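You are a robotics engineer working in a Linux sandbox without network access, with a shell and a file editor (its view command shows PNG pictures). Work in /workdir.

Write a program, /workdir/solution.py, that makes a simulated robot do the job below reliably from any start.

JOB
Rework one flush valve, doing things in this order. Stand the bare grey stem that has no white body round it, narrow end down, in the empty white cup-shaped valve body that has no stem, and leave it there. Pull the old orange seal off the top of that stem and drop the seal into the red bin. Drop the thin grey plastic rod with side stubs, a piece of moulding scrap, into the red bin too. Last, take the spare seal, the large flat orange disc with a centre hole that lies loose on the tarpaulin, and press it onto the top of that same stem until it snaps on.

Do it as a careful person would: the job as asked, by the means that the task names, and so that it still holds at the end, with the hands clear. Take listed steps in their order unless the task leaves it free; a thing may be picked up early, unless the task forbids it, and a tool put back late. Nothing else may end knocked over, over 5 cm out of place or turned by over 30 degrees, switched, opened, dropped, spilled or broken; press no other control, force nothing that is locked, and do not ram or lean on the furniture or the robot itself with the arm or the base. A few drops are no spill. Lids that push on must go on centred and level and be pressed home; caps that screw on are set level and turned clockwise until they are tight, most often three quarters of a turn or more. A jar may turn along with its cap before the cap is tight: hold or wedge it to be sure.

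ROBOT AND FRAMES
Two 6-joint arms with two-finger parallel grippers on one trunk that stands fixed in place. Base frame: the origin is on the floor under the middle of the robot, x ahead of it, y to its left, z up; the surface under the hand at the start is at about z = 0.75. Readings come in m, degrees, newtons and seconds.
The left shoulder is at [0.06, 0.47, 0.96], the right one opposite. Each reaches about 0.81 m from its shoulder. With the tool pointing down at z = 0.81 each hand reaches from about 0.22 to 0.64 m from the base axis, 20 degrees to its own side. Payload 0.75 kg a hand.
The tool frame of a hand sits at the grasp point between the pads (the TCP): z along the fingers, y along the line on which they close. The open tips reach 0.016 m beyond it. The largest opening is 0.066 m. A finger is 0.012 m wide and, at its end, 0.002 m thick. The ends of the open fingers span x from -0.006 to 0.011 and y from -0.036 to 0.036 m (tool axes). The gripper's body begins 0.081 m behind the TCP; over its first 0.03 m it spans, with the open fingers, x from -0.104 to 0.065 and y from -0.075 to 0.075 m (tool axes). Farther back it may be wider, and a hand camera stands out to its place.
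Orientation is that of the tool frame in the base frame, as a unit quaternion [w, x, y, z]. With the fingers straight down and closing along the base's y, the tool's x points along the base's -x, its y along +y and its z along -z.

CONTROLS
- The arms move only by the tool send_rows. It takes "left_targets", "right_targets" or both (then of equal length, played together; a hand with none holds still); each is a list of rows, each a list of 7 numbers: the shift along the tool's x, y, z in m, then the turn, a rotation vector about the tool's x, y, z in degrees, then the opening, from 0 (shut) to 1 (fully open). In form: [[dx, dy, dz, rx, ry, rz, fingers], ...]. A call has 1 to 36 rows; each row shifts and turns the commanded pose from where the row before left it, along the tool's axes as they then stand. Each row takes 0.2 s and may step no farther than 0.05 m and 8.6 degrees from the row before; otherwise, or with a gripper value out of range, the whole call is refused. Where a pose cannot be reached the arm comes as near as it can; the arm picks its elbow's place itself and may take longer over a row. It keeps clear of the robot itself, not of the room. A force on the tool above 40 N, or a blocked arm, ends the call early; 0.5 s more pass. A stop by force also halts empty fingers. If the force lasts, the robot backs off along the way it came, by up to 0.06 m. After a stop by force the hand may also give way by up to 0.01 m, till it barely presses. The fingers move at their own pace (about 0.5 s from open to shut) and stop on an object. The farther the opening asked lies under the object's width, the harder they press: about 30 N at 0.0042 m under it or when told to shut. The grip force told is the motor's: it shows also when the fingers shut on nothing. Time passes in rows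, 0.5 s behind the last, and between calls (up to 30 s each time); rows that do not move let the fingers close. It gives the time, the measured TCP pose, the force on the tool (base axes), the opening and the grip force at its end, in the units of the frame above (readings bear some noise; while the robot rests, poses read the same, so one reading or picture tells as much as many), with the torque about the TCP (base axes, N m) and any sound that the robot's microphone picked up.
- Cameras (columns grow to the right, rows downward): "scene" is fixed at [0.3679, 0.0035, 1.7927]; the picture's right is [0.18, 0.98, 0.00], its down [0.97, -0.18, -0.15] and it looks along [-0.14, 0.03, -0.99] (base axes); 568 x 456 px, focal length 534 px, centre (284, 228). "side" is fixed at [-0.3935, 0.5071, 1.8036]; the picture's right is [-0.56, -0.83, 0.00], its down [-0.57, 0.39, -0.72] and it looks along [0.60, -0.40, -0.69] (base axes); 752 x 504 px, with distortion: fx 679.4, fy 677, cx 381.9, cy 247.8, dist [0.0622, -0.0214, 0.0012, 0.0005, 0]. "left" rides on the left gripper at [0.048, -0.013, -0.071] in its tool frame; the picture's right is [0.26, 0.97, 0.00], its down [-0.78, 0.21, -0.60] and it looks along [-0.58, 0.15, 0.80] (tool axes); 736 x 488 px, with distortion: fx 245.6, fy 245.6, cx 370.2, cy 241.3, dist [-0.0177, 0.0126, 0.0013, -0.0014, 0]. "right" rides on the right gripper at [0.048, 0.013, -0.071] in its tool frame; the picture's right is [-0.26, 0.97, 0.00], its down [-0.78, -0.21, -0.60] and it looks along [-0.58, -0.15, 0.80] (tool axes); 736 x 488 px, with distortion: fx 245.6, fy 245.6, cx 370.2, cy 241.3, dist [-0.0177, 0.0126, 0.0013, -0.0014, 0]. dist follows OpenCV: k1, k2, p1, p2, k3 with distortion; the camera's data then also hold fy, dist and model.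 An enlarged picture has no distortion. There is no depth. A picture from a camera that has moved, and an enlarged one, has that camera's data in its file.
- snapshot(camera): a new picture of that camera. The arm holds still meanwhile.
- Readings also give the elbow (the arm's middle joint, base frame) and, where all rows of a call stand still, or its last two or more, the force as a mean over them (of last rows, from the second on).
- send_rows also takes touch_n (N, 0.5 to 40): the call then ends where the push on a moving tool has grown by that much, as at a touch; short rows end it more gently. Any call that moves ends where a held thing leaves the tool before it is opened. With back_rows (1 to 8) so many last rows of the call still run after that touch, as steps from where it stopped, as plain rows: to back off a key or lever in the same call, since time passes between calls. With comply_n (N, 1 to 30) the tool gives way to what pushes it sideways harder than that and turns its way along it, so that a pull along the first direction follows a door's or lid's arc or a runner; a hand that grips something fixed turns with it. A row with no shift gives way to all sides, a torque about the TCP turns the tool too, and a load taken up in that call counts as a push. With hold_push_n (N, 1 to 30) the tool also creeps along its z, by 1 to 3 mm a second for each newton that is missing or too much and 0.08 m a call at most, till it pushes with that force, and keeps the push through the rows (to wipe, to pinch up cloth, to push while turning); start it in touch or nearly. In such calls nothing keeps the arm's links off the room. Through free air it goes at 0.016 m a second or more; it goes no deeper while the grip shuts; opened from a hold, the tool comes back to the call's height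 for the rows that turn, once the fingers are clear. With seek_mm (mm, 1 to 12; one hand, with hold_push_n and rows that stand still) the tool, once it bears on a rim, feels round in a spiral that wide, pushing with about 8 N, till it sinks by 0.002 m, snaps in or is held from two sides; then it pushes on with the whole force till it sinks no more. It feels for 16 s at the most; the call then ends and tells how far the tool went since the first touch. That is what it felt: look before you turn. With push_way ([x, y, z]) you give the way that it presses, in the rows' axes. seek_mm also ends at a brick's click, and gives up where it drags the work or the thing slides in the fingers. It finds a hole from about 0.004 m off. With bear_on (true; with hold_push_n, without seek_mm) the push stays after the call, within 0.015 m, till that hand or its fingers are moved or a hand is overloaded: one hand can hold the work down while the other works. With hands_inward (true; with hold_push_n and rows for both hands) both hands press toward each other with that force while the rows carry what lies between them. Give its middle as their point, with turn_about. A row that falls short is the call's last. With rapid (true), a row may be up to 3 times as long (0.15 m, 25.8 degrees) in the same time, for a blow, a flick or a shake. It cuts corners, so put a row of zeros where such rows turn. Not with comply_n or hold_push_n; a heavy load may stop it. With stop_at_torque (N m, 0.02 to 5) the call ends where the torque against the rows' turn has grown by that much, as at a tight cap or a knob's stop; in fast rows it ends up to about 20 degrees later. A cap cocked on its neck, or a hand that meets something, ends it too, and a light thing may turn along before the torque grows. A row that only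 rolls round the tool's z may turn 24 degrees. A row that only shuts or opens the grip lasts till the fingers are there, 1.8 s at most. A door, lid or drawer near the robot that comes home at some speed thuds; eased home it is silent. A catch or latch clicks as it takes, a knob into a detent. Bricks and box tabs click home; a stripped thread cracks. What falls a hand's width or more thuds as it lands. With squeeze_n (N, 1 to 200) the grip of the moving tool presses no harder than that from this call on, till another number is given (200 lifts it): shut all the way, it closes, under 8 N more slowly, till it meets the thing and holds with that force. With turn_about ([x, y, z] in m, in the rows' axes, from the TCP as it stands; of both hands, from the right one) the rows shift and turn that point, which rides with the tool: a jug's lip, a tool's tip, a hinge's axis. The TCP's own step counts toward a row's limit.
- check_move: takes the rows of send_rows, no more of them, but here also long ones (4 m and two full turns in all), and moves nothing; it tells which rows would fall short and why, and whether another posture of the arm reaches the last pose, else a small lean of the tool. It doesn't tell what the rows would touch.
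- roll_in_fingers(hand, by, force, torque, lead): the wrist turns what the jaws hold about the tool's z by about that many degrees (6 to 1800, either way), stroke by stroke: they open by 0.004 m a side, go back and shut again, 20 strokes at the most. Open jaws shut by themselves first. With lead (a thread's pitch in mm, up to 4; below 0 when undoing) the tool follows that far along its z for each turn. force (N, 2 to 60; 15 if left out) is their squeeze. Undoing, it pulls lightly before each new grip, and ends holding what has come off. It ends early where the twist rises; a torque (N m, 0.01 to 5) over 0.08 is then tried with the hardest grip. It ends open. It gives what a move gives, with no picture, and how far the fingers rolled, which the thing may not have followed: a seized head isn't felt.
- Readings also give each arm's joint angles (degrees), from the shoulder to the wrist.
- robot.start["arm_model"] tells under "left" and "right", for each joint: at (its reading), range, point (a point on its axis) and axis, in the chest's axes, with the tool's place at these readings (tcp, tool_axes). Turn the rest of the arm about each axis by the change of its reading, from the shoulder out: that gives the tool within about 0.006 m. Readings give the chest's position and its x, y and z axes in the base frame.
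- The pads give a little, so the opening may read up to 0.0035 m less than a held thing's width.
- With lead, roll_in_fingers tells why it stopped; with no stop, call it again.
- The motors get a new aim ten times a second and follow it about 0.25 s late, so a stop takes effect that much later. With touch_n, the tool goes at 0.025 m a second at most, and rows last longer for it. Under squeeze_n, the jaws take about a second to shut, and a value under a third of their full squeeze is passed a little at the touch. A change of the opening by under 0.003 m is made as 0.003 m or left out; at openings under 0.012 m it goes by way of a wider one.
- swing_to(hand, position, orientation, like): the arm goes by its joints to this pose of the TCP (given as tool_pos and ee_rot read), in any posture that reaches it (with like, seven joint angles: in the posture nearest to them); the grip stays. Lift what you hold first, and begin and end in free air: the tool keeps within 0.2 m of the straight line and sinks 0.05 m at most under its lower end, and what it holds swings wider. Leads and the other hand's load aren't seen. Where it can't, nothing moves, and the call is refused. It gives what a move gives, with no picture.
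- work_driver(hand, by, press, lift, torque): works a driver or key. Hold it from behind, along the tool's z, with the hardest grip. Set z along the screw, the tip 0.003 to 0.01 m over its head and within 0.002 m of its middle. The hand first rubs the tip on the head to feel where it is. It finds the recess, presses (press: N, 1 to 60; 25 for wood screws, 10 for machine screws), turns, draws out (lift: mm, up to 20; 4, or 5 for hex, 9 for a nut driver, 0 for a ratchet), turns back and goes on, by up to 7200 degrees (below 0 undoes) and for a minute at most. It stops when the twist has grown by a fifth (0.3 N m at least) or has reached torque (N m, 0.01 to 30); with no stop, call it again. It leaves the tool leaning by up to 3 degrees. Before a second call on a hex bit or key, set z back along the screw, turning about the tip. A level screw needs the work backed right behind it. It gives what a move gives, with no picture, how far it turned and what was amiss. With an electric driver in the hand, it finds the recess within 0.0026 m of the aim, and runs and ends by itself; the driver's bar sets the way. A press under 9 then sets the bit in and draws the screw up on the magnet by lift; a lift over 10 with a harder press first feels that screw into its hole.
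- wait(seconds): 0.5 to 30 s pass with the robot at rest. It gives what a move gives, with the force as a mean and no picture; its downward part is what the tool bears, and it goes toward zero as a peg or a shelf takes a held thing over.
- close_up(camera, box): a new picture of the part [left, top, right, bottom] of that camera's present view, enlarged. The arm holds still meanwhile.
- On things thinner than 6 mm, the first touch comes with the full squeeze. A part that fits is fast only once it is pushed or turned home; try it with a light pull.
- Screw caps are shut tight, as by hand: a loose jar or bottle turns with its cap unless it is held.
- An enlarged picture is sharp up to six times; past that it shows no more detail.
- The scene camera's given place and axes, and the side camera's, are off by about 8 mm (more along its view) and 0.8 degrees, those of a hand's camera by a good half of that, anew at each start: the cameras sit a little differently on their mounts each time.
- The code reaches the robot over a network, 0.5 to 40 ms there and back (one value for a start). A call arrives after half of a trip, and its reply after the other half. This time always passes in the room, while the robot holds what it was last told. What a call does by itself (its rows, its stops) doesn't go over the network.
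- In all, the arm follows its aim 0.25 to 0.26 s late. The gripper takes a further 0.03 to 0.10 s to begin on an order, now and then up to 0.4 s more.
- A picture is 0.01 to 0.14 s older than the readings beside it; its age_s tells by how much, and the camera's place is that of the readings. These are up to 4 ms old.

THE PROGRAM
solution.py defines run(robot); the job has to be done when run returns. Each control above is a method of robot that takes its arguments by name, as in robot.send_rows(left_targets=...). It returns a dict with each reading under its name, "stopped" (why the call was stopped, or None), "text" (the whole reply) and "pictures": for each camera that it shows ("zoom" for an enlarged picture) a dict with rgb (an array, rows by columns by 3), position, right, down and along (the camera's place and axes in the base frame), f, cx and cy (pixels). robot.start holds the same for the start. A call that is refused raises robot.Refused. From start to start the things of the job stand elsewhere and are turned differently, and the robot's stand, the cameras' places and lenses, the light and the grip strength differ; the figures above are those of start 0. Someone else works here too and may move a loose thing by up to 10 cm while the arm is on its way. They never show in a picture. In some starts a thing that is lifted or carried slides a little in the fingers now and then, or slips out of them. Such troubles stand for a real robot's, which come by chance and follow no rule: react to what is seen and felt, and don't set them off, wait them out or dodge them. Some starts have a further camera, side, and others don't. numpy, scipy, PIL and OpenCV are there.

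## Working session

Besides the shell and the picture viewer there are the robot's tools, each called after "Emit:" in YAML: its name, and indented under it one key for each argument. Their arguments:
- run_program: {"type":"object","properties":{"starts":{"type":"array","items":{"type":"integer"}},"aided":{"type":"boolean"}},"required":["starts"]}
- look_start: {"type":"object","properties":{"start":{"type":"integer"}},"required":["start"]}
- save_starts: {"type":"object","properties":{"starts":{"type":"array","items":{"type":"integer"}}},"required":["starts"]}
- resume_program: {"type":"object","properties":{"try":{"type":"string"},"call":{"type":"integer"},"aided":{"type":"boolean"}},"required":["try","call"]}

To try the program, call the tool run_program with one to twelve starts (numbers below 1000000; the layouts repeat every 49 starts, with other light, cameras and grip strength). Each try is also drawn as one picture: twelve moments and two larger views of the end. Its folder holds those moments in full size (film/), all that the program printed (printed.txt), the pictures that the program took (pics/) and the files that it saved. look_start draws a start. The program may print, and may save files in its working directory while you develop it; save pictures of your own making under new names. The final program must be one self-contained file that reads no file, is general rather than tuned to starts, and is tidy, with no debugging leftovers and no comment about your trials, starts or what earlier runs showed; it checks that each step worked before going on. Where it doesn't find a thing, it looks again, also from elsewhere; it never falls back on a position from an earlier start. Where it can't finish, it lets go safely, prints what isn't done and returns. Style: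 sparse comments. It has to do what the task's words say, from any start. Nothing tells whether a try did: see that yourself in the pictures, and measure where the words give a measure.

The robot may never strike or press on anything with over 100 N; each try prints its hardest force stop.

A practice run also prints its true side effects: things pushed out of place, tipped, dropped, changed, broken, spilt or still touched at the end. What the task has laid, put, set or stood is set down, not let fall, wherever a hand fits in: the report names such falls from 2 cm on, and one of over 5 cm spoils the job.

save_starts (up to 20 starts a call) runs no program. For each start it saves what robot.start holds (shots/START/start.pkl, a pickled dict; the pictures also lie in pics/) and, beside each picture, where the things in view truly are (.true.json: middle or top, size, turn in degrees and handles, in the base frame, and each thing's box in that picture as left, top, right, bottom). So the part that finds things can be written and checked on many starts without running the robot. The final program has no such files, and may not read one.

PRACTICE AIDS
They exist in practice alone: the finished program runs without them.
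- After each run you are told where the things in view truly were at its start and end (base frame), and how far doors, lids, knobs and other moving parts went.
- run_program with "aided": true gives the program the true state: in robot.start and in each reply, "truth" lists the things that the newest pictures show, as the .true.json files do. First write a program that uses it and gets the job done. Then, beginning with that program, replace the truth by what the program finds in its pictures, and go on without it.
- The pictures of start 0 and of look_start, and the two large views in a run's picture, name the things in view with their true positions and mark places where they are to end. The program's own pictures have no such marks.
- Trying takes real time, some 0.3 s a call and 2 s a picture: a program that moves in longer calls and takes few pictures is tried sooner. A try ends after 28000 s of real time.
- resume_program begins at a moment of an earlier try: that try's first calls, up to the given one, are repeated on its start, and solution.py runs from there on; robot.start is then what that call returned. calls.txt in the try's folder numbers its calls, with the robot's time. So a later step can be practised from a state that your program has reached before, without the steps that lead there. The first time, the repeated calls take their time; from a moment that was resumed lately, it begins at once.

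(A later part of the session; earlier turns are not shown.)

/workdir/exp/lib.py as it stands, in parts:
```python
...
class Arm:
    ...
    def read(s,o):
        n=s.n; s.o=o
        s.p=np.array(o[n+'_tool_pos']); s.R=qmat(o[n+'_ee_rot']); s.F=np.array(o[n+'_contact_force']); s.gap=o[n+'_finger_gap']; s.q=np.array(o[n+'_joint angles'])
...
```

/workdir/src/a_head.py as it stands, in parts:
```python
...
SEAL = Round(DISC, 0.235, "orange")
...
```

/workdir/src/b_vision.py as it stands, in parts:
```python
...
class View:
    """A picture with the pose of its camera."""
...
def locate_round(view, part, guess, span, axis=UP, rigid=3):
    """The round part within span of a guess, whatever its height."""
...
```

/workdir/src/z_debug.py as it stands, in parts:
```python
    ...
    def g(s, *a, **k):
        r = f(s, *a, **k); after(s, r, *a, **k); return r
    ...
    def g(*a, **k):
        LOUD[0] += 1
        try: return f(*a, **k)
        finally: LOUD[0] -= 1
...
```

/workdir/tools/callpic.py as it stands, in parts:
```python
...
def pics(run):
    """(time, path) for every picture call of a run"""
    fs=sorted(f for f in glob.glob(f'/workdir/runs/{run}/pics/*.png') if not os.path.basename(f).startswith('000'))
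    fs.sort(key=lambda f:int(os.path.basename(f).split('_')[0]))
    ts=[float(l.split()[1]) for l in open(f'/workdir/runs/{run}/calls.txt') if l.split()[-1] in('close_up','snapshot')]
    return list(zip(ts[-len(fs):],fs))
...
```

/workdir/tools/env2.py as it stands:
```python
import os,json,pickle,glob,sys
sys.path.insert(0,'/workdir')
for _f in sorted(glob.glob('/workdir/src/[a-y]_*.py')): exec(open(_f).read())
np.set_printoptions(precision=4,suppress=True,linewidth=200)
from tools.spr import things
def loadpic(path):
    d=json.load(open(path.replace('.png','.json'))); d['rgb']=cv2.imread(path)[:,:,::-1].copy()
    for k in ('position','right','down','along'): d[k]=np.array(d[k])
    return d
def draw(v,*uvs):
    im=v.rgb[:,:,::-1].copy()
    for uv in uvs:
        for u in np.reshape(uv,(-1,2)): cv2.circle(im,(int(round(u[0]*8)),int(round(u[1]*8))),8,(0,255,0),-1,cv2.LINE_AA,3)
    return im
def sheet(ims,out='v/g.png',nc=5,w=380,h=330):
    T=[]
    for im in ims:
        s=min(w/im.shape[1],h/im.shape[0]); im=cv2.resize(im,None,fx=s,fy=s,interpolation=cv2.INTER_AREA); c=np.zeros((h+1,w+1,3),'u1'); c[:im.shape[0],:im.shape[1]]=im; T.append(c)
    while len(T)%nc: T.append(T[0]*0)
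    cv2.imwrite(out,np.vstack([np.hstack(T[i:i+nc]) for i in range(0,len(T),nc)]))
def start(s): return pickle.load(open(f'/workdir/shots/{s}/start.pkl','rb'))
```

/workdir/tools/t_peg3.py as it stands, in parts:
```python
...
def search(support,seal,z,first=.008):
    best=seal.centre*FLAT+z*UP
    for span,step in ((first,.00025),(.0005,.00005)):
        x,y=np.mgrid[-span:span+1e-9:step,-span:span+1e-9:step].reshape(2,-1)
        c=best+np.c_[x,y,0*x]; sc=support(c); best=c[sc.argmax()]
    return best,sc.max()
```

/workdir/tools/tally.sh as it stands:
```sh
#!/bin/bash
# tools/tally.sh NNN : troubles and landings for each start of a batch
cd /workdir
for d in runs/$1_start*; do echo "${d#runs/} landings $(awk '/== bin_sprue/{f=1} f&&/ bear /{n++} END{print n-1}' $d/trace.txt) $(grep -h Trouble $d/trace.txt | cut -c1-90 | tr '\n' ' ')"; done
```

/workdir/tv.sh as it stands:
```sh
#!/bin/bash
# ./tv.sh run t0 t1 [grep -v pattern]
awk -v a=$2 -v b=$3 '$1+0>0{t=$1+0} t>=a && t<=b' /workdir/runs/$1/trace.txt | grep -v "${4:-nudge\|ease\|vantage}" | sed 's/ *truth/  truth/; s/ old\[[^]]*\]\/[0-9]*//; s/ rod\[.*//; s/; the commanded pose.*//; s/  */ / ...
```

Emit:
run_program:
  starts: [1204,1234,1218,1200,1231,1241,1242,1243,1244,1245,1246,1247]

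```text
start 1204: the program ran to its end; ended at 646 s after 836 calls; force stops 0; side effects: none; picture: runs/076_start1204/film.png
truly, at the start (base frame, m): pull-out valve stem middle [0.43, 0.08, 0.869], turned -90.0 degrees; take-apart flush valve middle [0.35, 0.22, 0.809], turned -90.0 degrees; orange seal middle [0.43, 0.08, 0.985], turned -90.0 degrees; reject bin middle [0.32, -0.17, 0.812], turned 0.0 degrees; plastic sprue middle [0.274, 0.083, 0.753], turned 44.0 degrees; rubber washer middle [0.527, -0.113, 0.79], turned 25.0 degrees; rubber washer middle [0.507, -0.136, 0.778], turned 122.0 degrees; rubber washer middle [0.538, -0.105, 0.789], turned 144.0 degrees; rubber washer middle [0.514, -0.142, 0.778], turned 87.0 degrees; rubber washer middle [0.521, -0.152, 0.779], turned 82.0 degrees; rubber washer middle [0.527, -0.161, 0.779], turned -179.0 degrees; rubber washer middle [0.536, -0.173, 0.778], turned -121.0 degrees; rubber washer middle [0.589, -0.134, 0.806], turned -51.0 degrees; rubber washer middle [0.562, -0.139, 0.774], turned -118.0 degrees; rubber washer middle [0.548, -0.183, 0.776], turned -64.0 degrees; rubber washer middle [0.562, -0.101, 0.753], turned -99.0 degrees
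truly, at the end (base frame, m): pull-out valve stem middle [0.347, 0.228, 0.869], turned -85.0 degrees; take-apart flush valve middle [0.347, 0.228, 0.809], turned -96.0 degrees; orange seal middle [0.312, -0.117, 0.756], turned -110.0 degrees; reject bin middle [0.32, -0.17, 0.812], turned 0.0 degrees; plastic sprue middle [0.298, -0.112, 0.761], turned 112.0 degrees; spare seal middle [0.347, 0.228, 0.985], turned -161.0 degrees; finished flush valve middle [0.428, 0.627, 0.809], turned -170.0 degrees; valve stem middle [0.423, 0.621, 0.807], slid to 0.0015 (shut 0.0, open -0.032); rubber washer middle [0.43, 0.744, 0.87], turned -111.0 degrees; valve base middle [0.433, 0.742, 0.872], turned -111.0 degrees; valve base middle [0.547, -0.347, 0.784], turned 131.0 degrees
truly, parts that move: valve stem slides from 0 (shut) to -32 (open) mm: 1.5 at the start, 0.4 to 1.5 on the way, 1.5 at the end
Done.
Done.

start 1234: the program ran to its end; ended at 395 s after 470 calls; force stops 0; side effects: none; picture: runs/076_start1234/film.png
truly, at the start (base frame, m): pull-out valve stem middle [0.43, 0.08, 0.869], turned -90.0 degrees; take-apart flush valve middle [0.35, 0.22, 0.809], turned -90.0 degrees; orange seal middle [0.43, 0.08, 0.985], turned -90.0 degrees; reject bin middle [0.32, -0.17, 0.812], turned 0.0 degrees; plastic sprue middle [0.237, 0.098, 0.753], turned -73.0 degrees; spare seal middle [0.5, 0.2, 0.752], turned -90.0 degrees; rubber washer middle [0.527, -0.113, 0.79], turned 25.0 degrees; rubber washer middle [0.507, -0.136, 0.778], turned 122.0 degrees; rubber washer middle [0.538, -0.104, 0.789], turned 144.0 degrees; rubber washer middle [0.514, -0.142, 0.778], turned 87.0 degrees; rubber washer middle [0.521, -0.152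, 0.779], turned 82.0 degrees; rubber washer middle [0.527, -0.16, 0.779], turned -179.0 degrees; rubber washer middle [0.536, -0.173, 0.778], turned -121.0 degrees; rubber washer middle [0.589, -0.134, 0.806], turned -51.0 degrees; rubber washer middle [0.562, -0.139, 0.774], turned -118.0 degrees; rubber washer middle [0.548, -0.183, 0.776], turned -64.0 degrees
truly, at the end (base frame, m): pull-out valve stem middle [0.347, 0.221, 0.869], turned -85.0 degrees; take-apart flush valve middle [0.347, 0.221, 0.809], turned -95.0 degrees; orange seal middle [0.307, -0.138, 0.756], turned -108.0 degrees; reject bin middle [0.32, -0.17, 0.812], turned 0.0 degrees; plastic sprue middle [0.38, -0.23, 0.757], turned -64.0 degrees; spare seal middle [0.347, 0.221, 0.985], turned -129.0 degrees; finished flush valve middle [0.428, 0.627, 0.809], turned -170.0 degrees; valve stem middle [0.423, 0.621, 0.807], slid to 0.0015 (shut 0.0, open -0.032); rubber washer middle [0.43, 0.744, 0.87], turned -111.0 degrees; valve base middle [0.433, 0.743, 0.872], turned -111.0 degrees; valve base middle [0.482, 0.698, 0.837], turned -170.0 degrees; valve base middle [0.547, -0.347, 0.784], turned 131.0 degrees; rubber washer middle [0.541, 0.607, 0.789], turned 146.0 degrees; valve base middle [0.539, 0.604, 0.789], turned 146.0 degrees
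truly, parts that move: valve stem slides from 0 (shut) to -32 (open) mm: 1.5 at the start, 0.4 to 1.5 on the way, 1.5 at the end
Done.
Done.

start 1218: the program ran to its end; ended at 374 s after 431 calls; force stops 0; side effects: none; picture: runs/076_start1218/film.png
truly, at the start (base frame, m): pull-out valve stem middle [0.43, 0.08, 0.869], turned -90.0 degrees; take-apart flush valve middle [0.35, 0.22, 0.809], turned -90.0 degrees; orange seal middle [0.43, 0.08, 0.985], turned -90.0 degrees; reject bin middle [0.32, -0.17, 0.812], turned 0.0 degrees; plastic sprue middle [0.339, 0.13, 0.753], turned -143.0 degrees; spare seal middle [0.5, 0.2, 0.752], turned -90.0 degrees; rubber washer middle [0.527, -0.113, 0.79], turned 25.0 degrees; rubber washer middle [0.507, -0.136, 0.778], turned 122.0 degrees; rubber washer middle [0.514, -0.142, 0.778], turned 87.0 degrees; rubber washer middle [0.538, -0.104, 0.789], turned 144.0 degrees; rubber washer middle [0.521, -0.152, 0.779], turned 82.0 degrees; rubber washer middle [0.527, -0.16, 0.779], turned -179.0 degrees; rubber washer middle [0.536, -0.173, 0.778], turned -121.0 degrees; rubber washer middle [0.589, -0.134, 0.806], turned -51.0 degrees; rubber washer middle [0.548, -0.183, 0.776], turned -64.0 degrees; rubber washer middle [0.562, -0.139, 0.774], turned -118.0 degrees
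truly, at the end (base frame, m): pull-out valve stem middle [0.354, 0.223, 0.869], turned -84.0 degrees; take-apart flush valve middle [0.353, 0.223, 0.809], turned -95.0 degrees; orange seal middle [0.311, -0.12, 0.756], turned -106.0 degrees; reject bin middle [0.32, -0.17, 0.812], turned 0.0 degrees; plastic sprue middle [0.332, -0.166, 0.76], turned -64.0 degrees; spare seal middle [0.354, 0.223, 0.985], turned -175.0 degrees; finished flush valve middle [0.428, 0.627, 0.809], turned -170.0 degrees; valve stem middle [0.423, 0.621, 0.807], slid to 0.0015 (shut 0.0, open -0.032); rubber washer middle [0.43, 0.744, 0.87], turned -111.0 degrees; valve base middle [0.433, 0.743, 0.872], turned -111.0 degrees; valve base middle [0.482, 0.698, 0.837], turned -170.0 degrees; rubber washer middle [0.48, 0.695, 0.836], turned -170.0 degrees; valve base middle [0.547, -0.347, 0.784], turned 131.0 degrees
truly, parts that move: valve stem slides from 0 (shut) to -32 (open) mm: 1.5 at the start, 0.4 to 1.5 on the way, 1.5 at the end
Done.
Done.

start 1200: the program ran to its end; ended at 418 s after 486 calls; force stops 0; side effects: none; picture: runs/076_start1200/film.png
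truly, at the start (base frame, m): pull-out valve stem middle [0.48, 0.13, 0.869], turned -90.0 degrees; take-apart flush valve middle [0.4, 0.27, 0.809], turned -90.0 degrees; orange seal middle [0.48, 0.13, 0.985], turned -90.0 degrees; reject bin middle [0.37, -0.12, 0.812], turned 0.0 degrees; plastic sprue middle [0.407, 0.114, 0.753], turned 97.0 degrees; spare seal middle [0.55, 0.25, 0.752], turned -90.0 degrees; rubber washer middle [0.557, -0.086, 0.778], turned 122.0 degrees; rubber washer middle [0.577, -0.063, 0.79], turned 25.0 degrees; rubber washer middle [0.564, -0.092, 0.778], turned 87.0 degrees; rubber washer middle [0.571, -0.102, 0.779], turned 82.0 degrees; rubber washer middle [0.588, -0.054, 0.789], turned 144.0 degrees; rubber washer middle [0.577, -0.11, 0.779], turned -179.0 degrees; rubber washer middle [0.586, -0.123, 0.778], turned -121.0 degrees
truly, at the end (base frame, m): pull-out valve stem middle [0.402, 0.273, 0.869], turned -81.0 degrees; take-apart flush valve middle [0.401, 0.272, 0.809], turned -92.0 degrees; orange seal middle [0.355, -0.094, 0.756], turned -97.0 degrees; reject bin middle [0.37, -0.12, 0.812], turned 0.0 degrees; plastic sprue middle [0.325, -0.128, 0.757], turned -50.0 degrees; spare seal middle [0.402, 0.273, 0.985], turned -37.0 degrees; finished flush valve middle [0.478, 0.677, 0.809], turned -170.0 degrees; valve stem middle [0.473, 0.671, 0.807], slid to 0.0015 (shut 0.0, open -0.032)
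truly, parts that move: valve stem slides from 0 (shut) to -32 (open) mm: 1.5 at the start, 0.4 to 1.5 on the way, 1.5 at the end
Done.
Done.

start 1231: the program ran to its end; ended at 367 s after 438 calls; force stops 0; side effects: none; picture: runs/076_start1231/film.png
truly, at the start (base frame, m): pull-out valve stem middle [0.43, 0.08, 0.869], turned -90.0 degrees; take-apart flush valve middle [0.35, 0.22, 0.809], turned -90.0 degrees; orange seal middle [0.43, 0.08, 0.985], turned -90.0 degrees; reject bin middle [0.32, -0.17, 0.812], turned 0.0 degrees; plastic sprue middle [0.343, 0.084, 0.753], turned 146.0 degrees; rubber washer middle [0.527, -0.113, 0.79], turned 25.0 degrees; rubber washer middle [0.507, -0.136, 0.778], turned 122.0 degrees; rubber washer middle [0.538, -0.104, 0.789], turned 144.0 degrees; rubber washer middle [0.514, -0.142, 0.778], turned 87.0 degrees; rubber washer middle [0.521, -0.152, 0.779], turned 82.0 degrees; rubber washer middle [0.527, -0.16, 0.779], turned -179.0 degrees; rubber washer middle [0.536, -0.173, 0.778], turned -121.0 degrees; rubber washer middle [0.589, -0.134, 0.806], turned -51.0 degrees; rubber washer middle [0.562, -0.139, 0.774], turned -118.0 degrees; spare seal middle [0.5, 0.2, 0.752], turned -90.0 degrees; rubber washer middle [0.548, -0.183, 0.776], turned -64.0 degrees
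truly, at the end (base frame, m): pull-out valve stem middle [0.347, 0.222, 0.869], turned -86.0 degrees; take-apart flush valve middle [0.347, 0.221, 0.809], turned -97.0 degrees; orange seal middle [0.301, -0.123, 0.756], turned -109.0 degrees; reject bin middle [0.32, -0.17, 0.812], turned 0.0 degrees; plastic sprue middle [0.309, -0.115, 0.761], turned 108.0 degrees; spare seal middle [0.347, 0.222, 0.985], turned -127.0 degrees; finished flush valve middle [0.428, 0.627, 0.809], turned -170.0 degrees; valve stem middle [0.423, 0.621, 0.807], slid to 0.0015 (shut 0.0, open -0.032); rubber washer middle [0.43, 0.744, 0.87], turned -111.0 degrees; valve base middle [0.433, 0.743, 0.872], turned -111.0 degrees; valve base middle [0.482, 0.698, 0.837], turned -170.0 degrees; valve base middle [0.547, -0.347, 0.784], turned 131.0 degrees; rubber washer middle [0.541, 0.607, 0.789], turned 146.0 degrees; valve base middle [0.539, 0.604, 0.789], turned 146.0 degrees
truly, parts that move: valve stem slides from 0 (shut) to -32 (open) mm: 1.5 at the start, 0.4 to 1.5 on the way, 1.5 at the end
Done.
Done.

start 1241: the program ran to its end; ended at 529 s after 608 calls; force stops 0; side effects: none; picture: runs/076_start1241/film.png
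truly, at the start (base frame, m): pull-out valve stem middle [0.53, 0.08, 0.869], turned -90.0 degrees; take-apart flush valve middle [0.45, 0.22, 0.809], turned -90.0 degrees; orange seal middle [0.53, 0.08, 0.985], turned -90.0 degrees; reject bin middle [0.42, -0.17, 0.812], turned 0.0 degrees; plastic sprue middle [0.394, 0.119, 0.753], turned -121.0 degrees; spare seal middle [0.6, 0.2, 0.752], turned -90.0 degrees
truly, at the end (base frame, m): pull-out valve stem middle [0.445, 0.219, 0.869], turned -83.0 degrees; take-apart flush valve middle [0.444, 0.219, 0.809], turned -94.0 degrees; orange seal middle [0.402, -0.142, 0.756], turned -103.0 degrees; reject bin middle [0.42, -0.17, 0.812], turned 0.0 degrees; plastic sprue middle [0.429, -0.192, 0.759], turned -54.0 degrees; spare seal middle [0.445, 0.219, 0.985], turned -101.0 degrees; finished flush valve middle [0.528, 0.627, 0.809], turned -170.0 degrees; valve stem middle [0.523, 0.621, 0.807], slid to 0.0015 (shut 0.0, open -0.032)
truly, parts that move: valve stem slides from 0 (shut) to -32 (open) mm: 1.5 at the start, 0.4 to 1.5 on the way, 1.5 at the end
Done.
Done.

start 1242: the program ran to its end; ended at 393 s after 441 calls; force stops 0; side effects: none; picture: runs/076_start1242/film.png
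truly, at the start (base frame, m): pull-out valve stem middle [0.48, 0.03, 0.869], turned -90.0 degrees; take-apart flush valve middle [0.4, 0.17, 0.809], turned -90.0 degrees; orange seal middle [0.48, 0.03, 0.985], turned -90.0 degrees; reject bin middle [0.37, -0.22, 0.812], turned 0.0 degrees; plastic sprue middle [0.318, 0.011, 0.753], turned 14.0 degrees; spare seal middle [0.55, 0.15, 0.752], turned -90.0 degrees; rubber washer middle [0.557, -0.186, 0.778], turned 122.0 degrees; rubber washer middle [0.577, -0.163, 0.79], turned 25.0 degrees; rubber washer middle [0.564, -0.192, 0.778], turned 87.0 degrees; rubber washer middle [0.588, -0.155, 0.789], turned 144.0 degrees; rubber washer middle [0.571, -0.202, 0.779], turned 82.0 degrees
truly, at the end (base frame, m): pull-out valve stem middle [0.401, 0.177, 0.869], turned -86.0 degrees; take-apart flush valve middle [0.401, 0.176, 0.809], turned -91.0 degrees; orange seal middle [0.372, -0.213, 0.756], turned -110.0 degrees; reject bin middle [0.37, -0.22, 0.812], turned 0.0 degrees; plastic sprue middle [0.42, -0.271, 0.757], turned -75.0 degrees; spare seal middle [0.401, 0.177, 0.985], turned -54.0 degrees; finished flush valve middle [0.478, 0.577, 0.809], turned -170.0 degrees; valve stem middle [0.473, 0.571, 0.807], slid to 0.0015 (shut 0.0, open -0.032); rubber washer middle [0.48, 0.694, 0.87], turned -111.0 degrees; valve base middle [0.483, 0.692, 0.872], turned -111.0 degrees; valve base middle [0.532, 0.647, 0.837], turned -170.0 degrees; rubber washer middle [0.53, 0.644, 0.836], turned -170.0 degrees; valve stem middle [0.398, 0.735, 0.827], slid to -0.0023 (shut 0.0, open -0.032); finished flush valve middle [0.408, 0.73, 0.832], turned -111.0 degrees
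truly, parts that move: valve stem slides from 0 (shut) to -32 (open) mm: 1.5 at the start, -2.3 to 1.5 on the way, -2.3 at the end
Done.
Done.

start 1243: the program ran to its end; ended at 414 s after 477 calls; force stops 0; side effects: none; picture: runs/076_start1243/film.png
truly, at the start (base frame, m): pull-out valve stem middle [0.43, 0.08, 0.869], turned -90.0 degrees; take-apart flush valve middle [0.35, 0.22, 0.809], turned -90.0 degrees; orange seal middle [0.43, 0.08, 0.985], turned -90.0 degrees; reject bin middle [0.32, -0.17, 0.812], turned 0.0 degrees; plastic sprue middle [0.257, 0.072, 0.753], turned -4.0 degrees; rubber washer middle [0.527, -0.113, 0.79], turned 25.0 degrees; rubber washer middle [0.507, -0.136, 0.778], turned 122.0 degrees; rubber washer middle [0.538, -0.104, 0.789], turned 144.0 degrees; rubber washer middle [0.514, -0.142, 0.778], turned 87.0 degrees; spare seal middle [0.5, 0.2, 0.752], turned -90.0 degrees; rubber washer middle [0.521, -0.152, 0.779], turned 82.0 degrees; rubber washer middle [0.527, -0.16, 0.779], turned -179.0 degrees; rubber washer middle [0.536, -0.173, 0.778], turned -121.0 degrees; rubber washer middle [0.589, -0.134, 0.806], turned -51.0 degrees; rubber washer middle [0.562, -0.139, 0.774], turned -118.0 degrees; rubber washer middle [0.548, -0.183, 0.776], turned -64.0 degrees
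truly, at the end (base frame, m): pull-out valve stem middle [0.345, 0.222, 0.869], turned -85.0 degrees; take-apart flush valve middle [0.345, 0.222, 0.809], turned -96.0 degrees; orange seal middle [0.302, -0.12, 0.756], turned -109.0 degrees; reject bin middle [0.32, -0.17, 0.812], turned 0.0 degrees; plastic sprue middle [0.299, -0.122, 0.761], turned 114.0 degrees; spare seal middle [0.345, 0.222, 0.985], turned -144.0 degrees; finished flush valve middle [0.428, 0.627, 0.809], turned -170.0 degrees; valve stem middle [0.423, 0.621, 0.807], slid to 0.0015 (shut 0.0, open -0.032); valve base middle [0.433, 0.743, 0.872], turned -111.0 degrees; valve base middle [0.547, -0.347, 0.784], turned 131.0 degrees
truly, parts that move: valve stem slides from 0 (shut) to -32 (open) mm: 1.5 at the start, 0.4 to 1.5 on the way, 1.5 at the end
Done.
Done.

start 1244: the program ran to its end; ended at 450 s after 544 calls; force stops 0; side effects: none; picture: runs/076_start1244/film.png
truly, at the start (base frame, m): pull-out valve stem middle [0.43, 0.08, 0.869], turned -90.0 degrees; take-apart flush valve middle [0.35, 0.22, 0.809], turned -90.0 degrees; orange seal middle [0.43, 0.08, 0.985], turned -90.0 degrees; reject bin middle [0.32, -0.17, 0.812], turned 0.0 degrees; plastic sprue middle [0.357, 0.024, 0.753], turned 172.0 degrees; rubber washer middle [0.527, -0.113, 0.79], turned 25.0 degrees; rubber washer middle [0.507, -0.136, 0.778], turned 122.0 degrees; spare seal middle [0.5, 0.2, 0.752], turned -90.0 degrees; rubber washer middle [0.538, -0.104, 0.789], turned 144.0 degrees; rubber washer middle [0.514, -0.142, 0.778], turned 87.0 degrees; rubber washer middle [0.521, -0.152, 0.779], turned 82.0 degrees; rubber washer middle [0.527, -0.16,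 0.779], turned -179.0 degrees; rubber washer middle [0.536, -0.173, 0.778], turned -121.0 degrees; rubber washer middle [0.589, -0.134, 0.806], turned -51.0 degrees; rubber washer middle [0.562, -0.139, 0.774], turned -118.0 degrees; rubber washer middle [0.548, -0.183, 0.776], turned -64.0 degrees
truly, at the end (base frame, m): pull-out valve stem middle [0.35, 0.221, 0.869], turned -84.0 degrees; take-apart flush valve middle [0.35, 0.221, 0.809], turned -95.0 degrees; orange seal middle [0.326, -0.143, 0.756], turned -106.0 degrees; reject bin middle [0.32, -0.17, 0.812], turned 0.0 degrees; plastic sprue middle [0.399, -0.15, 0.757], turned -96.0 degrees; spare seal middle [0.35, 0.221, 0.985], turned -161.0 degrees; finished flush valve middle [0.428, 0.627, 0.809], turned -170.0 degrees; valve stem middle [0.423, 0.621, 0.807], slid to 0.0015 (shut 0.0, open -0.032); rubber washer middle [0.43, 0.744, 0.87], turned -111.0 degrees; valve base middle [0.433, 0.743, 0.872], turned -111.0 degrees; valve base middle [0.482, 0.698, 0.837], turned -170.0 degrees; rubber washer middle [0.48, 0.695, 0.836], turned -170.0 degrees; valve base middle [0.547, -0.347, 0.784], turned 131.0 degrees
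truly, parts that move: valve stem slides from 0 (shut) to -32 (open) mm: 1.5 at the start, 0.4 to 1.5 on the way, 1.5 at the end
Done.
Done.

start 1245: the program ran to its end; ended at 463 s after 461 calls; force stops 0; side effects: spare seal on the floor; picture: runs/076_start1245/film.png
truly, at the start (base frame, m): pull-out valve stem middle [0.48, 0.03, 0.869], turned -90.0 degrees; take-apart flush valve middle [0.4, 0.17, 0.809], turned -90.0 degrees; orange seal middle [0.48, 0.03, 0.985], turned -90.0 degrees; reject bin middle [0.37, -0.22, 0.812], turned 0.0 degrees; plastic sprue middle [0.378, 0.019, 0.753], turned -91.0 degrees; spare seal middle [0.55, 0.15, 0.752], turned -90.0 degrees; rubber washer middle [0.557, -0.186, 0.778], turned 122.0 degrees; rubber washer middle [0.577, -0.163, 0.79], turned 25.0 degrees; rubber washer middle [0.564, -0.192, 0.778], turned 87.0 degrees; rubber washer middle [0.588, -0.155, 0.789], turned 144.0 degrees
truly, at the end (base frame, m): pull-out valve stem middle [0.4, 0.172, 0.869], turned -86.0 degrees; take-apart flush valve middle [0.4, 0.171, 0.809], turned -90.0 degrees; orange seal middle [0.389, -0.219, 0.756], turned -111.0 degrees; reject bin middle [0.37, -0.22, 0.813], turned 0.0 degrees; plastic sprue middle [0.392, -0.203, 0.761], turned -64.0 degrees; finished flush valve middle [0.478, 0.577, 0.809], turned -170.0 degrees; valve stem middle [0.473, 0.571, 0.807], slid to 0.0015 (shut 0.0, open -0.032); valve base middle [0.532, 0.647, 0.837], turned -170.0 degrees
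truly, parts that move: valve stem slides from 0 (shut) to -32 (open) mm: 1.5 at the start, -7.3 to 1.5 on the way, 1.5 at the end
Trouble: the left arm was stopped: stopped in row 1 (left hand): the held thing left the tool; the commanded pose is now the measured one.
Trouble: the spare can't be found.
Trouble: the spare can't be found.
Trouble: the spare can't be found.
Trouble: the spare can't be found.
Trouble: the spare can't be found.
Trouble: the spare can't be found.
Trouble: the spare can't be found.
Trouble: the spare can't be found.
Trouble: the spare can't be found.
Trouble: the spare can't be found.
Trouble: the spare can't be found.
Not done: pressing the spare seal on.
Not done: pressing the spare seal on.

start 1246: the program ran to its end; ended at 381 s after 454 calls; force stops 0; side effects: none; picture: runs/076_start1246/film.png
truly, at the start (base frame, m): pull-out valve stem middle [0.43, 0.13, 0.869], turned -90.0 degrees; take-apart flush valve middle [0.35, 0.27, 0.809], turned -90.0 degrees; orange seal middle [0.43, 0.13, 0.985], turned -90.0 degrees; reject bin middle [0.32, -0.12, 0.812], turned 0.0 degrees; plastic sprue middle [0.33, 0.124, 0.753], turned 58.0 degrees; spare seal middle [0.5, 0.25, 0.752], turned -90.0 degrees; rubber washer middle [0.507, -0.086, 0.778], turned 122.0 degrees; rubber washer middle [0.527, -0.063, 0.79], turned 25.0 degrees; rubber washer middle [0.514, -0.092, 0.778], turned 87.0 degrees; rubber washer middle [0.538, -0.054, 0.789], turned 144.0 degrees; rubber washer middle [0.521, -0.102, 0.779], turned 82.0 degrees; rubber washer middle [0.527, -0.11, 0.779], turned -179.0 degrees; rubber washer middle [0.536, -0.123, 0.778], turned -121.0 degrees; rubber washer middle [0.589, -0.084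, 0.806], turned -51.0 degrees; rubber washer middle [0.548, -0.133, 0.776], turned -64.0 degrees; rubber washer middle [0.562, -0.089, 0.774], turned -118.0 degrees
truly, at the end (base frame, m): pull-out valve stem middle [0.349, 0.268, 0.869], turned -81.0 degrees; take-apart flush valve middle [0.349, 0.268, 0.809], turned -93.0 degrees; orange seal middle [0.314, -0.117, 0.756], turned -102.0 degrees; reject bin middle [0.32, -0.12, 0.812], turned 0.0 degrees; plastic sprue middle [0.281, -0.188, 0.757], turned -63.0 degrees; spare seal middle [0.349, 0.268, 0.985], turned -96.0 degrees; finished flush valve middle [0.428, 0.677, 0.809], turned -170.0 degrees; valve stem middle [0.423, 0.671, 0.807], slid to 0.0015 (shut 0.0, open -0.032)
truly, parts that move: valve stem slides from 0 (shut) to -32 (open) mm: 1.5 at the start, 0.4 to 1.5 on the way, 1.5 at the end
Done.
Done.

start 1247: the program ran to its end; ended at 434 s after 497 calls; force stops 0; side effects: none; picture: runs/076_start1247/film.png
truly, at the start (base frame, m): pull-out valve stem middle [0.43, 0.13, 0.869], turned -90.0 degrees; take-apart flush valve middle [0.35, 0.27, 0.809], turned -90.0 degrees; orange seal middle [0.43, 0.13, 0.985], turned -90.0 degrees; reject bin middle [0.32, -0.12, 0.812], turned 0.0 degrees; plastic sprue middle [0.363, 0.154, 0.753], turned -84.0 degrees
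truly, at the end (base frame, m): pull-out valve stem middle [0.356, 0.276, 0.869], turned -82.0 degrees; take-apart flush valve middle [0.355, 0.276, 0.809], turned -93.0 degrees; orange seal middle [0.31, -0.092, 0.756], turned -99.0 degrees; reject bin middle [0.32, -0.12, 0.812], turned 0.0 degrees; plastic sprue middle [0.398, -0.087, 0.757], turned -93.0 degrees; spare seal middle [0.356, 0.276, 0.985], turned -144.0 degrees; finished flush valve middle [0.428, 0.677, 0.809], turned -170.0 degrees; valve stem middle [0.423, 0.671, 0.807], slid to 0.0015 (shut 0.0, open -0.032)
truly, parts that move: valve stem slides from 0 (shut) to -32 (open) mm: 1.5 at the start, 0.4 to 1.5 on the way, 1.5 at the end
Trouble: the stem is not where it was.
Done.
Done.
```

```bash
cd /workdir; tools/tally.sh 076 | cut -c1-140; ./tv.sh 076_start1245 290 345 "nudge\|ease" | cut -c1-130 | tail -24; python3 - <<E
from tools.env2 import *
from tools.callpic import pics
r='076_start1245'
t0=[float(l.split()[0]) for l in open(f'runs/{r}/trace.txt') if 'TEXT' in l and 'held thing' in l][0]
P=[(t,f) for t,f in pics(r) if t0-6<t<t0+17]
print([(t,os.path.basename(f)) for t,f in P])
sheet([cv2.imread(f) for t,f in P],'v/g.png',nc=4,w=460,h=320)
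E
```

```text
076_start1200 landings 1 
076_start1204 landings 16 
076_start1218 landings 1 
076_start1231 landings 2 
076_start1234 landings 2 
076_start1241 landings 4 
076_start1242 landings 3 
076_start1243 landings 1 
076_start1244 landings 3 
076_start1245 landings 0 Trouble: the left arm was stopped: stopped in row 1 (left hand): the held thing left the t Trouble: the spare can't
076_start1246 landings 1 
076_start1247 landings 2 Trouble: the stem is not where it was. 
 290.0 TEXT call 302 heard: thud
 290.0 TEXT call 302 stopped in row 1 (left hand): the held thing left the tool
Trouble: the left arm was stopped: stopped in row 1 (left hand): the held thing left the tool
 291.8 TEXT call 303 heard: thud, thud, thud
 291.8 L fingers 1 0.0657 [0.4303 0.2398 1.0714] F [ 1.6 -0.1 1.5]
 291.8 L recovered at call 303 load None
 305.7 L glance spareNone
Trouble: the spare can't be found.
 307.1 L fingers 1 0.0657 [0.2962 0.5517 1.1701] F [-6.4 -2.2 -8.1]
 307.1 L recovered at call 317 load None
 321.9 L glance spareNone
Trouble: the spare can't be found.
 323.6 L fingers 1 0.0657 [0.3039 0.433 1.1466] F [-4. 1.5 -4.7]
 323.6 L recovered at call 332 load None
 336.4 L glance spareNone
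Trouble: the spare can't be found.
 338.7 L fingers 1 0.0657 [0.3035 0.432 1.1491] F [-5.4 1.9 -5.6]
 338.7 L recovered at call 346 load None
[(285.8, '329_zoom.png'), (288.1, '331_zoom.png'), (288.2, '332_zoom.png'), (293.7, '337_scene.png'), (294.0, '338_side.png'), (296.4, '340_left.png'), (298.2, '342_left.png'), (300.9, '344_left.png'), (302.9, '346_left.png'), (305.7, '348_left.png')]
```

View /workdir/v/g.png

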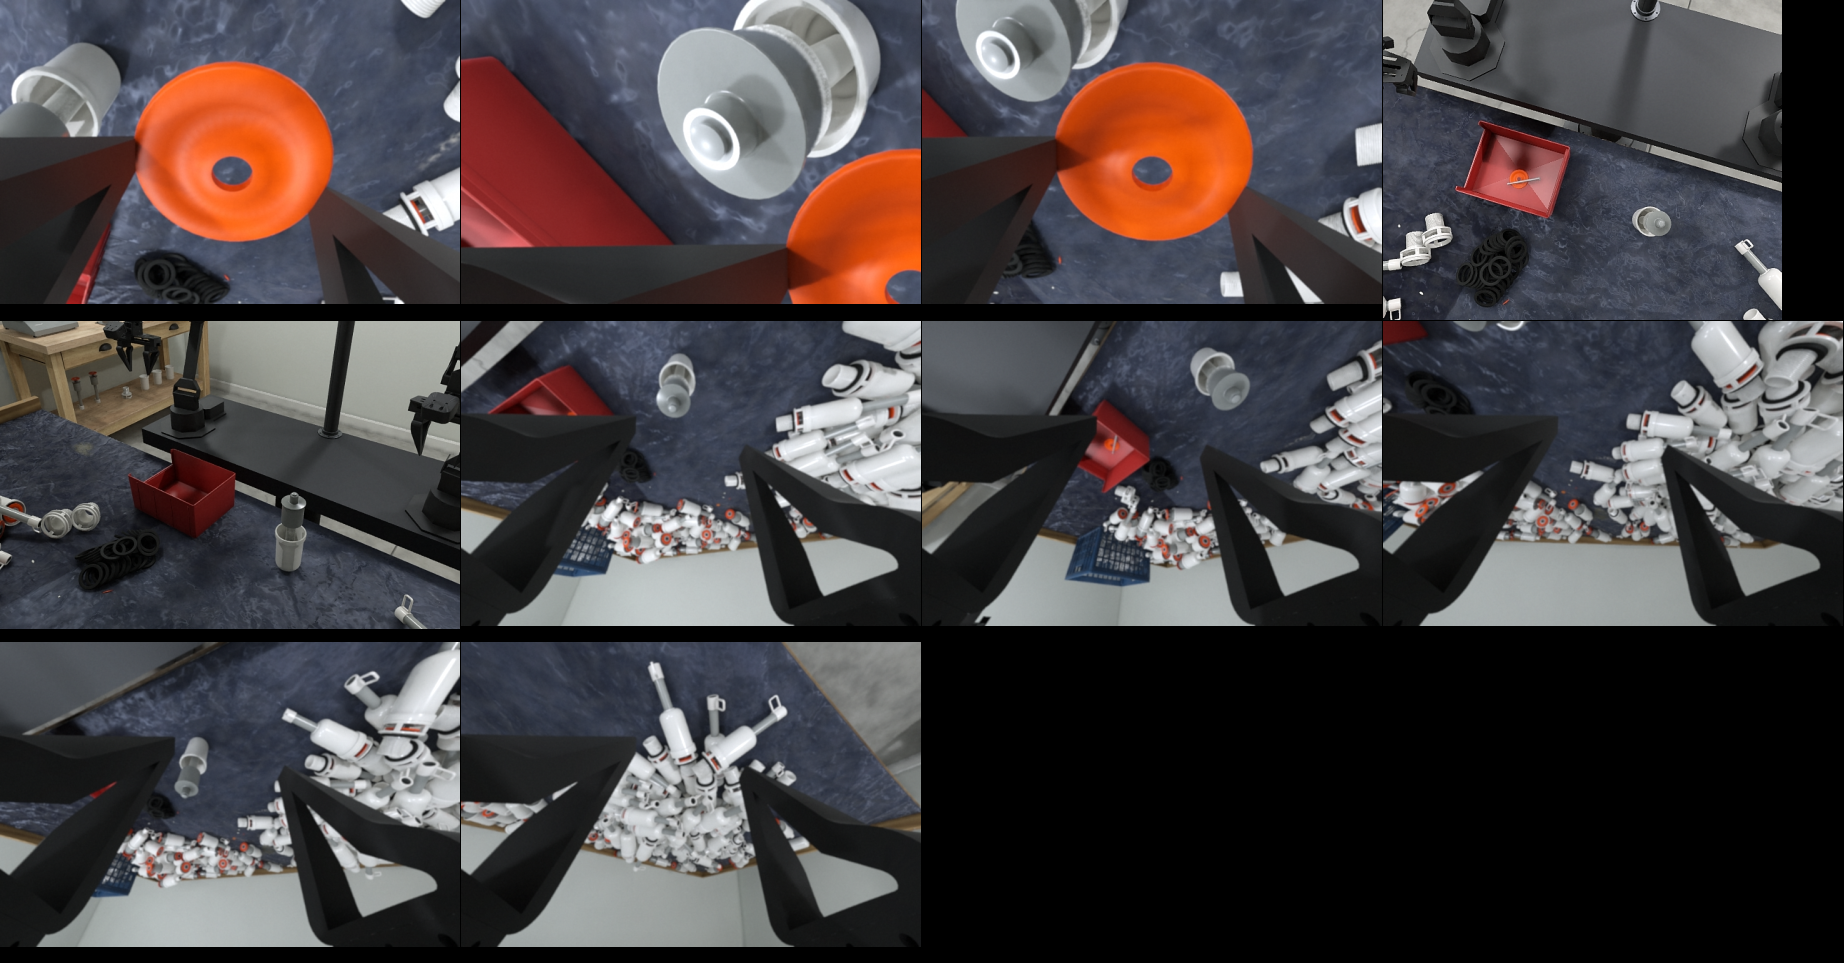

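```bash
cd /workdir && ./tv.sh 076_start1245 240 290 "nudge\|ease" | cut -c1-130 | tail -18; ls runs/076_start1245/film
```

```text
 250.0 L locate SPARE [0.5475 0.1466 0.7499] d [-8.5 -3.8 -2.1] n [-0.5 0.1] fit 1.00
 256.0 L track [0.5481 0.1435 0.825 ] err [-1.2 0.8 -0.2] off [ -0.1 5.5 -21.6] F [-18. 12.9 1.7]
 256.0 L locate SPARE [0.5489 0.1454 0.7502] d [ 1.5 -1.2 0.3] n [ 0.2 -0. ] fit 1.00
 258.9 L track [0.5496 0.1423 0.7954] err [-0.4 -0. -3.8] off [ -3.1 9.4 -20.3] F [ 8.7 -5.6 2.4]
 258.9 L locate SPARE [0.5487 0.1457 0.7499] d [-0.2 0.3 -0.3] n [-0. 0.3] fit 1.00
 259.8 L track [0.5494 0.1427 0.7811] err [ 0.2 -0.4 3.9] off [ -3.3 9.7 -24.2] F [-5. 3.4 4.4]
 265.8 L bear at [1.7 0.5 0.9] free 4.9 F [-22.1 14.6 12.6] off [ -3.5 9.2 -30.2]
 271.0 L fingers 0 0.056 [0.5495 0.1435 0.7666] F [-4. 2.7 0.6]
 274.3 L track [0.5495 0.1435 0.7966] err [-0.6 1.1 -0.3] off [6. 2.7 5.3] F [-1.1 0.3 -8.4]
 284.5 L track [0.5566 0.3073 1.04 ] err [ 0.7 0.7 -0.1] off [-0.2 -1.9 5.9] F [ 0.1 0.1 -7.8]
 285.8 L locate SEAL [0.5213 0.3248 1.0727] d [0.2 0.5 0.5] n [-1.3 1.1] fit 0.94
 285.8 L vantage [40. 69.3 95. ]
 288.1 L locate FLANGE [0.3981 0.1654 0.9659] d [-4.7 -1. 3. ] n [-0.8 -2.2] fit 0.97
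 288.1 L locate SEAL [0.4431 0.2381 1.0623] d [-0. 0.1 0.1] n [1.4 4.3] fit 0.94
 288.1 L vantage [-55. 95.3 55. ]
 290.0 TEXT call 302 heard: thud
 290.0 TEXT call 302 stopped in row 1 (left hand): the held thing left the tool
Trouble: the left arm was stopped: stopped in row 1 (left hand): the held thing left the tool
00_0s.png
01_25s.png
02_55s.png
03_100s.png
04_126s.png
05_171s.png
06_215s.png
07_267s.png
08_336s.png
09_388s.png
10_429s.png
11_463s.png
```

```bash
cd /workdir && sed -n 10,45p runs/076_start1245/trace.txt | grep -v "nudge\|ease" | cut -c1-120 | sed 's/  */ /g' | head -24; python3 - <<'E'
import glob,re,numpy as np
rows=[]
for f in sorted(glob.glob('runs/0[4-7]*/trace.txt')):
    L=open(f).read().split('\n')
    e=[k for k,l in enumerate(L) if '== stand_stem' in l]
    if not e: continue
    fell=any('held thing left' in l for l in L)
    S=L[:e[0]]
    k=[k for k,l in enumerate(S) if 'L fingers 0 ' in l]
    if not k: continue
    m=next((l for l in S[k[0]:] if 'locate SEAL' in l),None)
    if m and 'NONE' not in m:
        d=np.array(re.search(r' d \[([^\]]*)\]',m).group(1).split(),float); n=np.array(re.search(r' n \[([^\]]*)\]',m).group(1).split(),float)
        rows.append((f.split('/')[1],fell,d,n))
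D=np.array([r[2] for r in rows]); print(len(rows),D.mean(0).round(1),D.std(0).round(1))
for r in rows:
    if r[1] or abs(r[2][2]-np.median(D[:,2]))>1.5: print(*r)
E
```

```text
== prepare done at call 14, 17 s
 17.4 L glance stem[0.4842 0.0309 0.985 ] cup[0.4039 0.1715 0.868 ]
 17.4 L glance cup[0.4039 0.1715 0.868 ]
 20.6 L locate CUP [0.3958 0.1651 0.8703] d [-8.1 -6.4 2.3] n [-3.1 -0.6] fit 1.00
 23.2 L track [0.2901 0.2569 1.06 ] err [ 0.6 -1.1 -0.3] off [-1.9 -1.7 1.7] F [ 8.6 -7.2 5.2]
 23.2 L locate CUP [0.3964 0.1636 0.8714] d [ 0.6 -1.5 1.1] n [0.1 0. ] fit 1.00
 25.4 L glance cup[0.4039 0.1715 0.868 ]
 29.2 L locate SEAL [0.4771 0.0253 0.9861] d [-7.2 -5.6 1.1] n [0.1 1.9] fit 0.96
 32.6 L track [0.4615 0.0414 1.0309] err [-1.7 -0.5 -0.6] off [-0.3 -0.2 -4.8] F [ 2.1 -2.9 6.6]
 32.6 L locate SEAL [0.4766 0.024 0.9869] d [-0.5 -1.3 0.7] n [ 0.4 -1. ] fit 0.78
 40.3 L track [0.469 0.0318 1.0118] err [ 0.3 -0.4 -1.1] off [-2.6 0.7 18.3] F [ 17.6 -18.2 4. ]
 40.3 L locate SEAL [0.4765 0.0236 0.9868] d [-0.1 -0.4 -0.1] n [-0. -0.3] fit 0.81
 44.4 L track [0.4783 0.0217 0.9883] err [ 0.3 0.4 -0.7] off [ 0.4 -2.6 -1.4] F [-13.9 16.2 -4.8]
 45.9 L fingers 0 0.0544 [0.4789 0.0219 0.9874] F [-11.1 11.3 -0.7]
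 55.5 L glance cup[0.4038 0.1715 0.868 ]
 60.2 L locate SEAL [0.3903 0.1694 1.1364] d [0.5 0.6 0. ] n [ 0.2 -0.7] fit 0.79
 61.2 L track [0.3984 0.1615 1.129 ] err [-1.2 -0.6 1.6] off [ 5.2 -3.1 -3.6] F [-6.1 3.7 -1.7]
 68.7 L track [0.3984 0.1615 1.029 ] err [-0.4 1.1 3. ] off [ 0.6 -0.7 -3.4] F [-4.5 5.5 -1.6]
 79.1 L bear at [ 2.5 -1.9 -1. ] free 6.7 F [ 0.8 -1.2 13.4] off [ -0.6 1.5 -14.5]
 79.1 L locate SEAL [0.3989 0.1616 0.9874] d [ 0.1 -0.1 0.1] n [ 0.3 -0.6] fit 0.82
 81.4 L fingers 1 0.0661 [0.4006 0.1611 0.9856] F [0. 1.6 2.8]
 81.4 L locate SEAL [0.3999 0.1639 0.9872] d [1.3 0.8 2.1] n [0. 0.] fit 0.72
 83.1 L track [0.4017 0.1623 0.9856] err [-0.1 -0.3 -0.5] off [ 0.9 1.2 -6.2] F [-0.7 -0.6 3.3]
 83.1 L locate SEAL [0.4004 0.1632 0.9873] d [ 0.5 -0.7 0.1] n [0. 0.] fit 0.74
102 [ 0.4 -0.2  0.2] [0.5 0.5 0.5]
045_start1131 True [-0.  -0.2  0.7] [ 0.2 -0.2]
045_start1133 True [-0.1 -0.6  0.6] [ 0.2 -0.9]
045_start1150 True [1.1 1.6 0.2] [-2.   0.9]
045_start1154 False [ 0.1 -0.2  2.3] [-1.6  1.5]
045_start1161 True [ 0.  0. -0.] [-0.2 -0.6]
064_start1199 True [ 1.3 -0.5  0. ] [-1.8  1.9]
065_start1207 True [ 0.1 -0.5  0.2] [ 0.1 -1.4]
065_start1208 True [-0.2  0.   0.1] [-0.  0.]
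072_start1248 False [-0.4 -1.   1.7] [-1.9  1.8]
074_start1218 False [0.6 0.1 2. ] [-0.5 -0.8]
074_start1231 True [ 0.6  0.1 -0.3] [-0.  -0.3]
074_start1236 True [ 0.8 -0.7 -0.2] [ 0.3 -0.2]
074_start1241 True [ 0.8 -0.2  0.1] [-0.2  0.1]
076_start1245 True [0.5 0.6 0. ] [ 0.2 -0.7]
```

```bash
cd /workdir && grep -l "squeeze_n" runs/*/solution.py | tr '\n' ' ' | cut -c1-600; echo; ls runs | grep -E "^0(29|3[0-9]|4[0-4])" | tr '\n' ' '; echo; for r in 031_start983 033_start983 034_start983 035_start983; do echo "--- $r"; [ -f runs/$r/trace.txt ] && grep -h "CARRY\|TEXT\|Trouble\|fingers" runs/$r/trace.txt | cut -c1-120 | head -16; done; ls *.py *.md notes* 2>/dev/null | tr '\n' ' '
```

```text
runs/029_start4/solution.py 

029_start4 030_start1000 030_start981 030_start983 030_start984 030_start988 030_start996 031_start983 032_start983 033_start1000 033_start981 033_start983 033_start984 033_start988 033_start996 034_start983 035_start983 036_start983 037_start983 038_start983 039_start983 040_start983 041_start983 042_start1031 042_start1048 042_start1065 042_start1070 042_start1071 042_start1073 042_start1074 042_start1077 043_start1080 043_start1083 043_start1087 043_start1091 043_start1093 043_start1097 043_start1103 043_start1126 044_start983 
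--- 031_start983
 468.0   TEXT call 390 stops so far: 1, the hardest at 40 N
 468.0   TEXT call 390 stopped in row 3 (left hand): the force on the tool passed its limit at 40 N (the readings are fr
 469.9   TEXT call 391 stops so far: 2, the hardest at 40 N
 469.9   TEXT call 391 stopped in row 7 (left hand): the force on the tool passed its limit at 40 N (the readings are fr
--- 033_start983
   1.6 R fingers 0.3 0.0198 [ 0.2829 -0.063   1.0933] F [ 7.5 12.1  9.7]
   3.8 R fingers 1 0.0657 [ 0.2828 -0.0632  1.0928] F [ 8.1 11.8  8.9]
   8.1 R fingers 0.3 0.0198 [ 0.3099 -0.4346  1.1422] F [11.7  2.3  8.1]
   9.9 R fingers 1 0.066 [ 0.3088 -0.4342  1.1418] F [12.5  2.7 10.5]
  11.8 L fingers 0.3 0.0198 [0.2872 0.2081 1.1439] F [ 2.3 -4.3  5.5]
  13.6 L fingers 1 0.066 [0.2871 0.2081 1.1437] F [ 4.7 -4.1  6.6]
  44.0 L fingers 0 0.0561 [0.502  0.2002 0.7668] F [10.9 -6.6 -0.3]
CARRY 0 2s [ 0.5 -0.   0.4] [ 1. -0.] 0.0558
CARRY 1 4s [ 0.5 -0.   0.5] [ 1. -0.] 0.0558
CARRY 2 8s [ 0.5 -0.   0.4] [ 1. -0.] 0.0558
CARRY 3 11s [ 0.5 -0.   0.5] [ 1. -0.] 0.0558
  70.8   TEXT call 72 heard: thud
  70.8   TEXT call 72 stopped in row 7 (left hand): the held thing left the tool; the commanded pose is now the measured
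CARRY trouble the left arm stopped: stopped in row 7 (left hand): the held thing left the tool; the comm
  72.5 L fingers 1 0.066 [0.4231 0.3986 1.0713] F [-1.3  0.3 -1.7]
  97.5 L fingers 0 0.0567 [0.3977 0.4093 0.7669] F [-4.9  0.2  0.8]
--- 034_start983
 352.6 L fingers 0 0.0567 [0.2963 0.4324 0.7664] F [ 1.6 -0.5 -0.9]
 424.0 L fingers 1 0.066 [0.3449 0.2217 0.9949] F [-9.5  6.7 -3.1]
 446.8 L fingers 0 0.0564 [0.3536 0.2247 0.9916] F [19.3 -8.5  1.2]
Trouble: swing_to was refused: it found no way there; nothing moved.
 502.9 L fingers 1 0.066 [0.3501 0.219  0.9841] F [-17.3  15.1  -4.9]
 519.1 L fingers 0 0.0558 [0.3535 0.2239 0.9914] F [19.3 -9.3  1.4]
Trouble: swing_to was refused: it found no way there; nothing moved.
 582.4 L fingers 1 0.0657 [0.3489 0.219  0.9839] F [-12.9  10.8  -1.3]
Trouble: the left arm does not follow.
 588.8 L fingers 1 0.0657 [0.3502 0.2163 0.9784] F [ 20.5 -16.9   1.4]
Trouble: the stem is not where it was.
 597.1 L fingers 1 0.0657 [0.3406 0.2304 0.9905] F [ 5.9 -3.9  5.4]
 599.4   TEXT call 752 heard: thud
Trouble: the spare can't be found.
 614.3 L fingers 1 0.0657 [0.3546 0.222  1.0905] F [-7.1  5.8 -3.9]
Trouble: the spare can't be found.
--- 035_start983
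solution.py 
```

```bash
cd /workdir && cat > tools/depth.py <<'E'
import re,pickle,zlib,base64,glob
exec(open('/workdir/tools/env2.py').read())
from tools.callpic import pics
from multiprocessing import Pool
def one(f):
    r=f.split('/')[1]; out=[]
    st=glob.glob(f'runs/{r}/state_bin_sprue.txt')
    if not st: return out
    g={}; exec(open(st[0]).read(),g)
    d=pickle.loads(zlib.decompress(base64.b64decode(g['RESUME'][2]))); mount=d['left']['mount']
    L=open(f).read().split('\n'); i=[k for k,l in enumerate(L) if '== bin_sprue' in l][0]; L=L[i:]
    P=pics(r)
    for k,l in enumerate(L):
        if 'L fingers 0 ' not in l: continue
        t0=float(l.split()[0]); gap=float(l.split()[4]); look=None; end=None
        for m in L[k+1:]:
            if 'locate SEAL [' in m and look is None: look=float(m.split()[0])
            if 'held thing left' in m: end=('FELL',round(float(m.split()[0])-t0)); break
            if 'Trouble' in m or 'snap' in m or ' fingers 1' in m: end=('ok',0); break
        if look is None or end is None: continue
        c=[p for t,p in P if abs(t-look)<.06 and 'zoom' in p]
        if not c: continue
        v=View(loadpic(c[0]),mount.axes,mount.place)
        s=locate_round(v,SEAL,np.array([.003,0,.014]),0.012,np.array([0,0,-1.0+1e-9])+[1e-6,0,0],0)
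        if not s: continue
        a=s.axis*-np.sign(s.axis[2])
        def z(y,x=.003): return (s.centre[2]-(a[0]*(x-s.centre[0])+a[1]*(y-s.centre[1]))/a[2])*1e3
        out.append((r,end,gap,(s.centre*1e3).round(1).tolist(),round(np.degrees(a[0])),round(np.degrees(a[1]),1),round(z(-.028),1),round(z(.028),1),round(s.fit,2)))
    return out
if __name__=='__main__':
    with Pool(4) as p: R=sum(p.map(one,sorted(glob.glob('runs/0[4-9]*/trace.txt'))),[])
    pickle.dump(R,open('v/depth.pkl','wb'))
    R.sort(key=lambda r:-max(r[6],r[7]))
    for k,r in enumerate(R):
        if k<12 or r[1][0]=='FELL': print(k,*r)
    print(len(R),np.percentile([max(r[6],r[7]) for r in R],[10,50,90]),np.percentile([r[3][0] for r in R],[5,50,95]))
E
PYTHONPATH=. python3 tools/depth.py
```

```text
Traceback (most recent call last):
  File "/workdir/tools/depth.py", line 2, in <module>
    exec(open('/workdir/tools/env2.py').read())
    ~~~~^^^^^^^^^^^^^^^^^^^^^^^^^^^^^^^^^^^^^^^
  File "<string>", line 3, in <module>
  File "<string>", line 7, in <module>
ModuleNotFoundError: No module named 'cv2'
```

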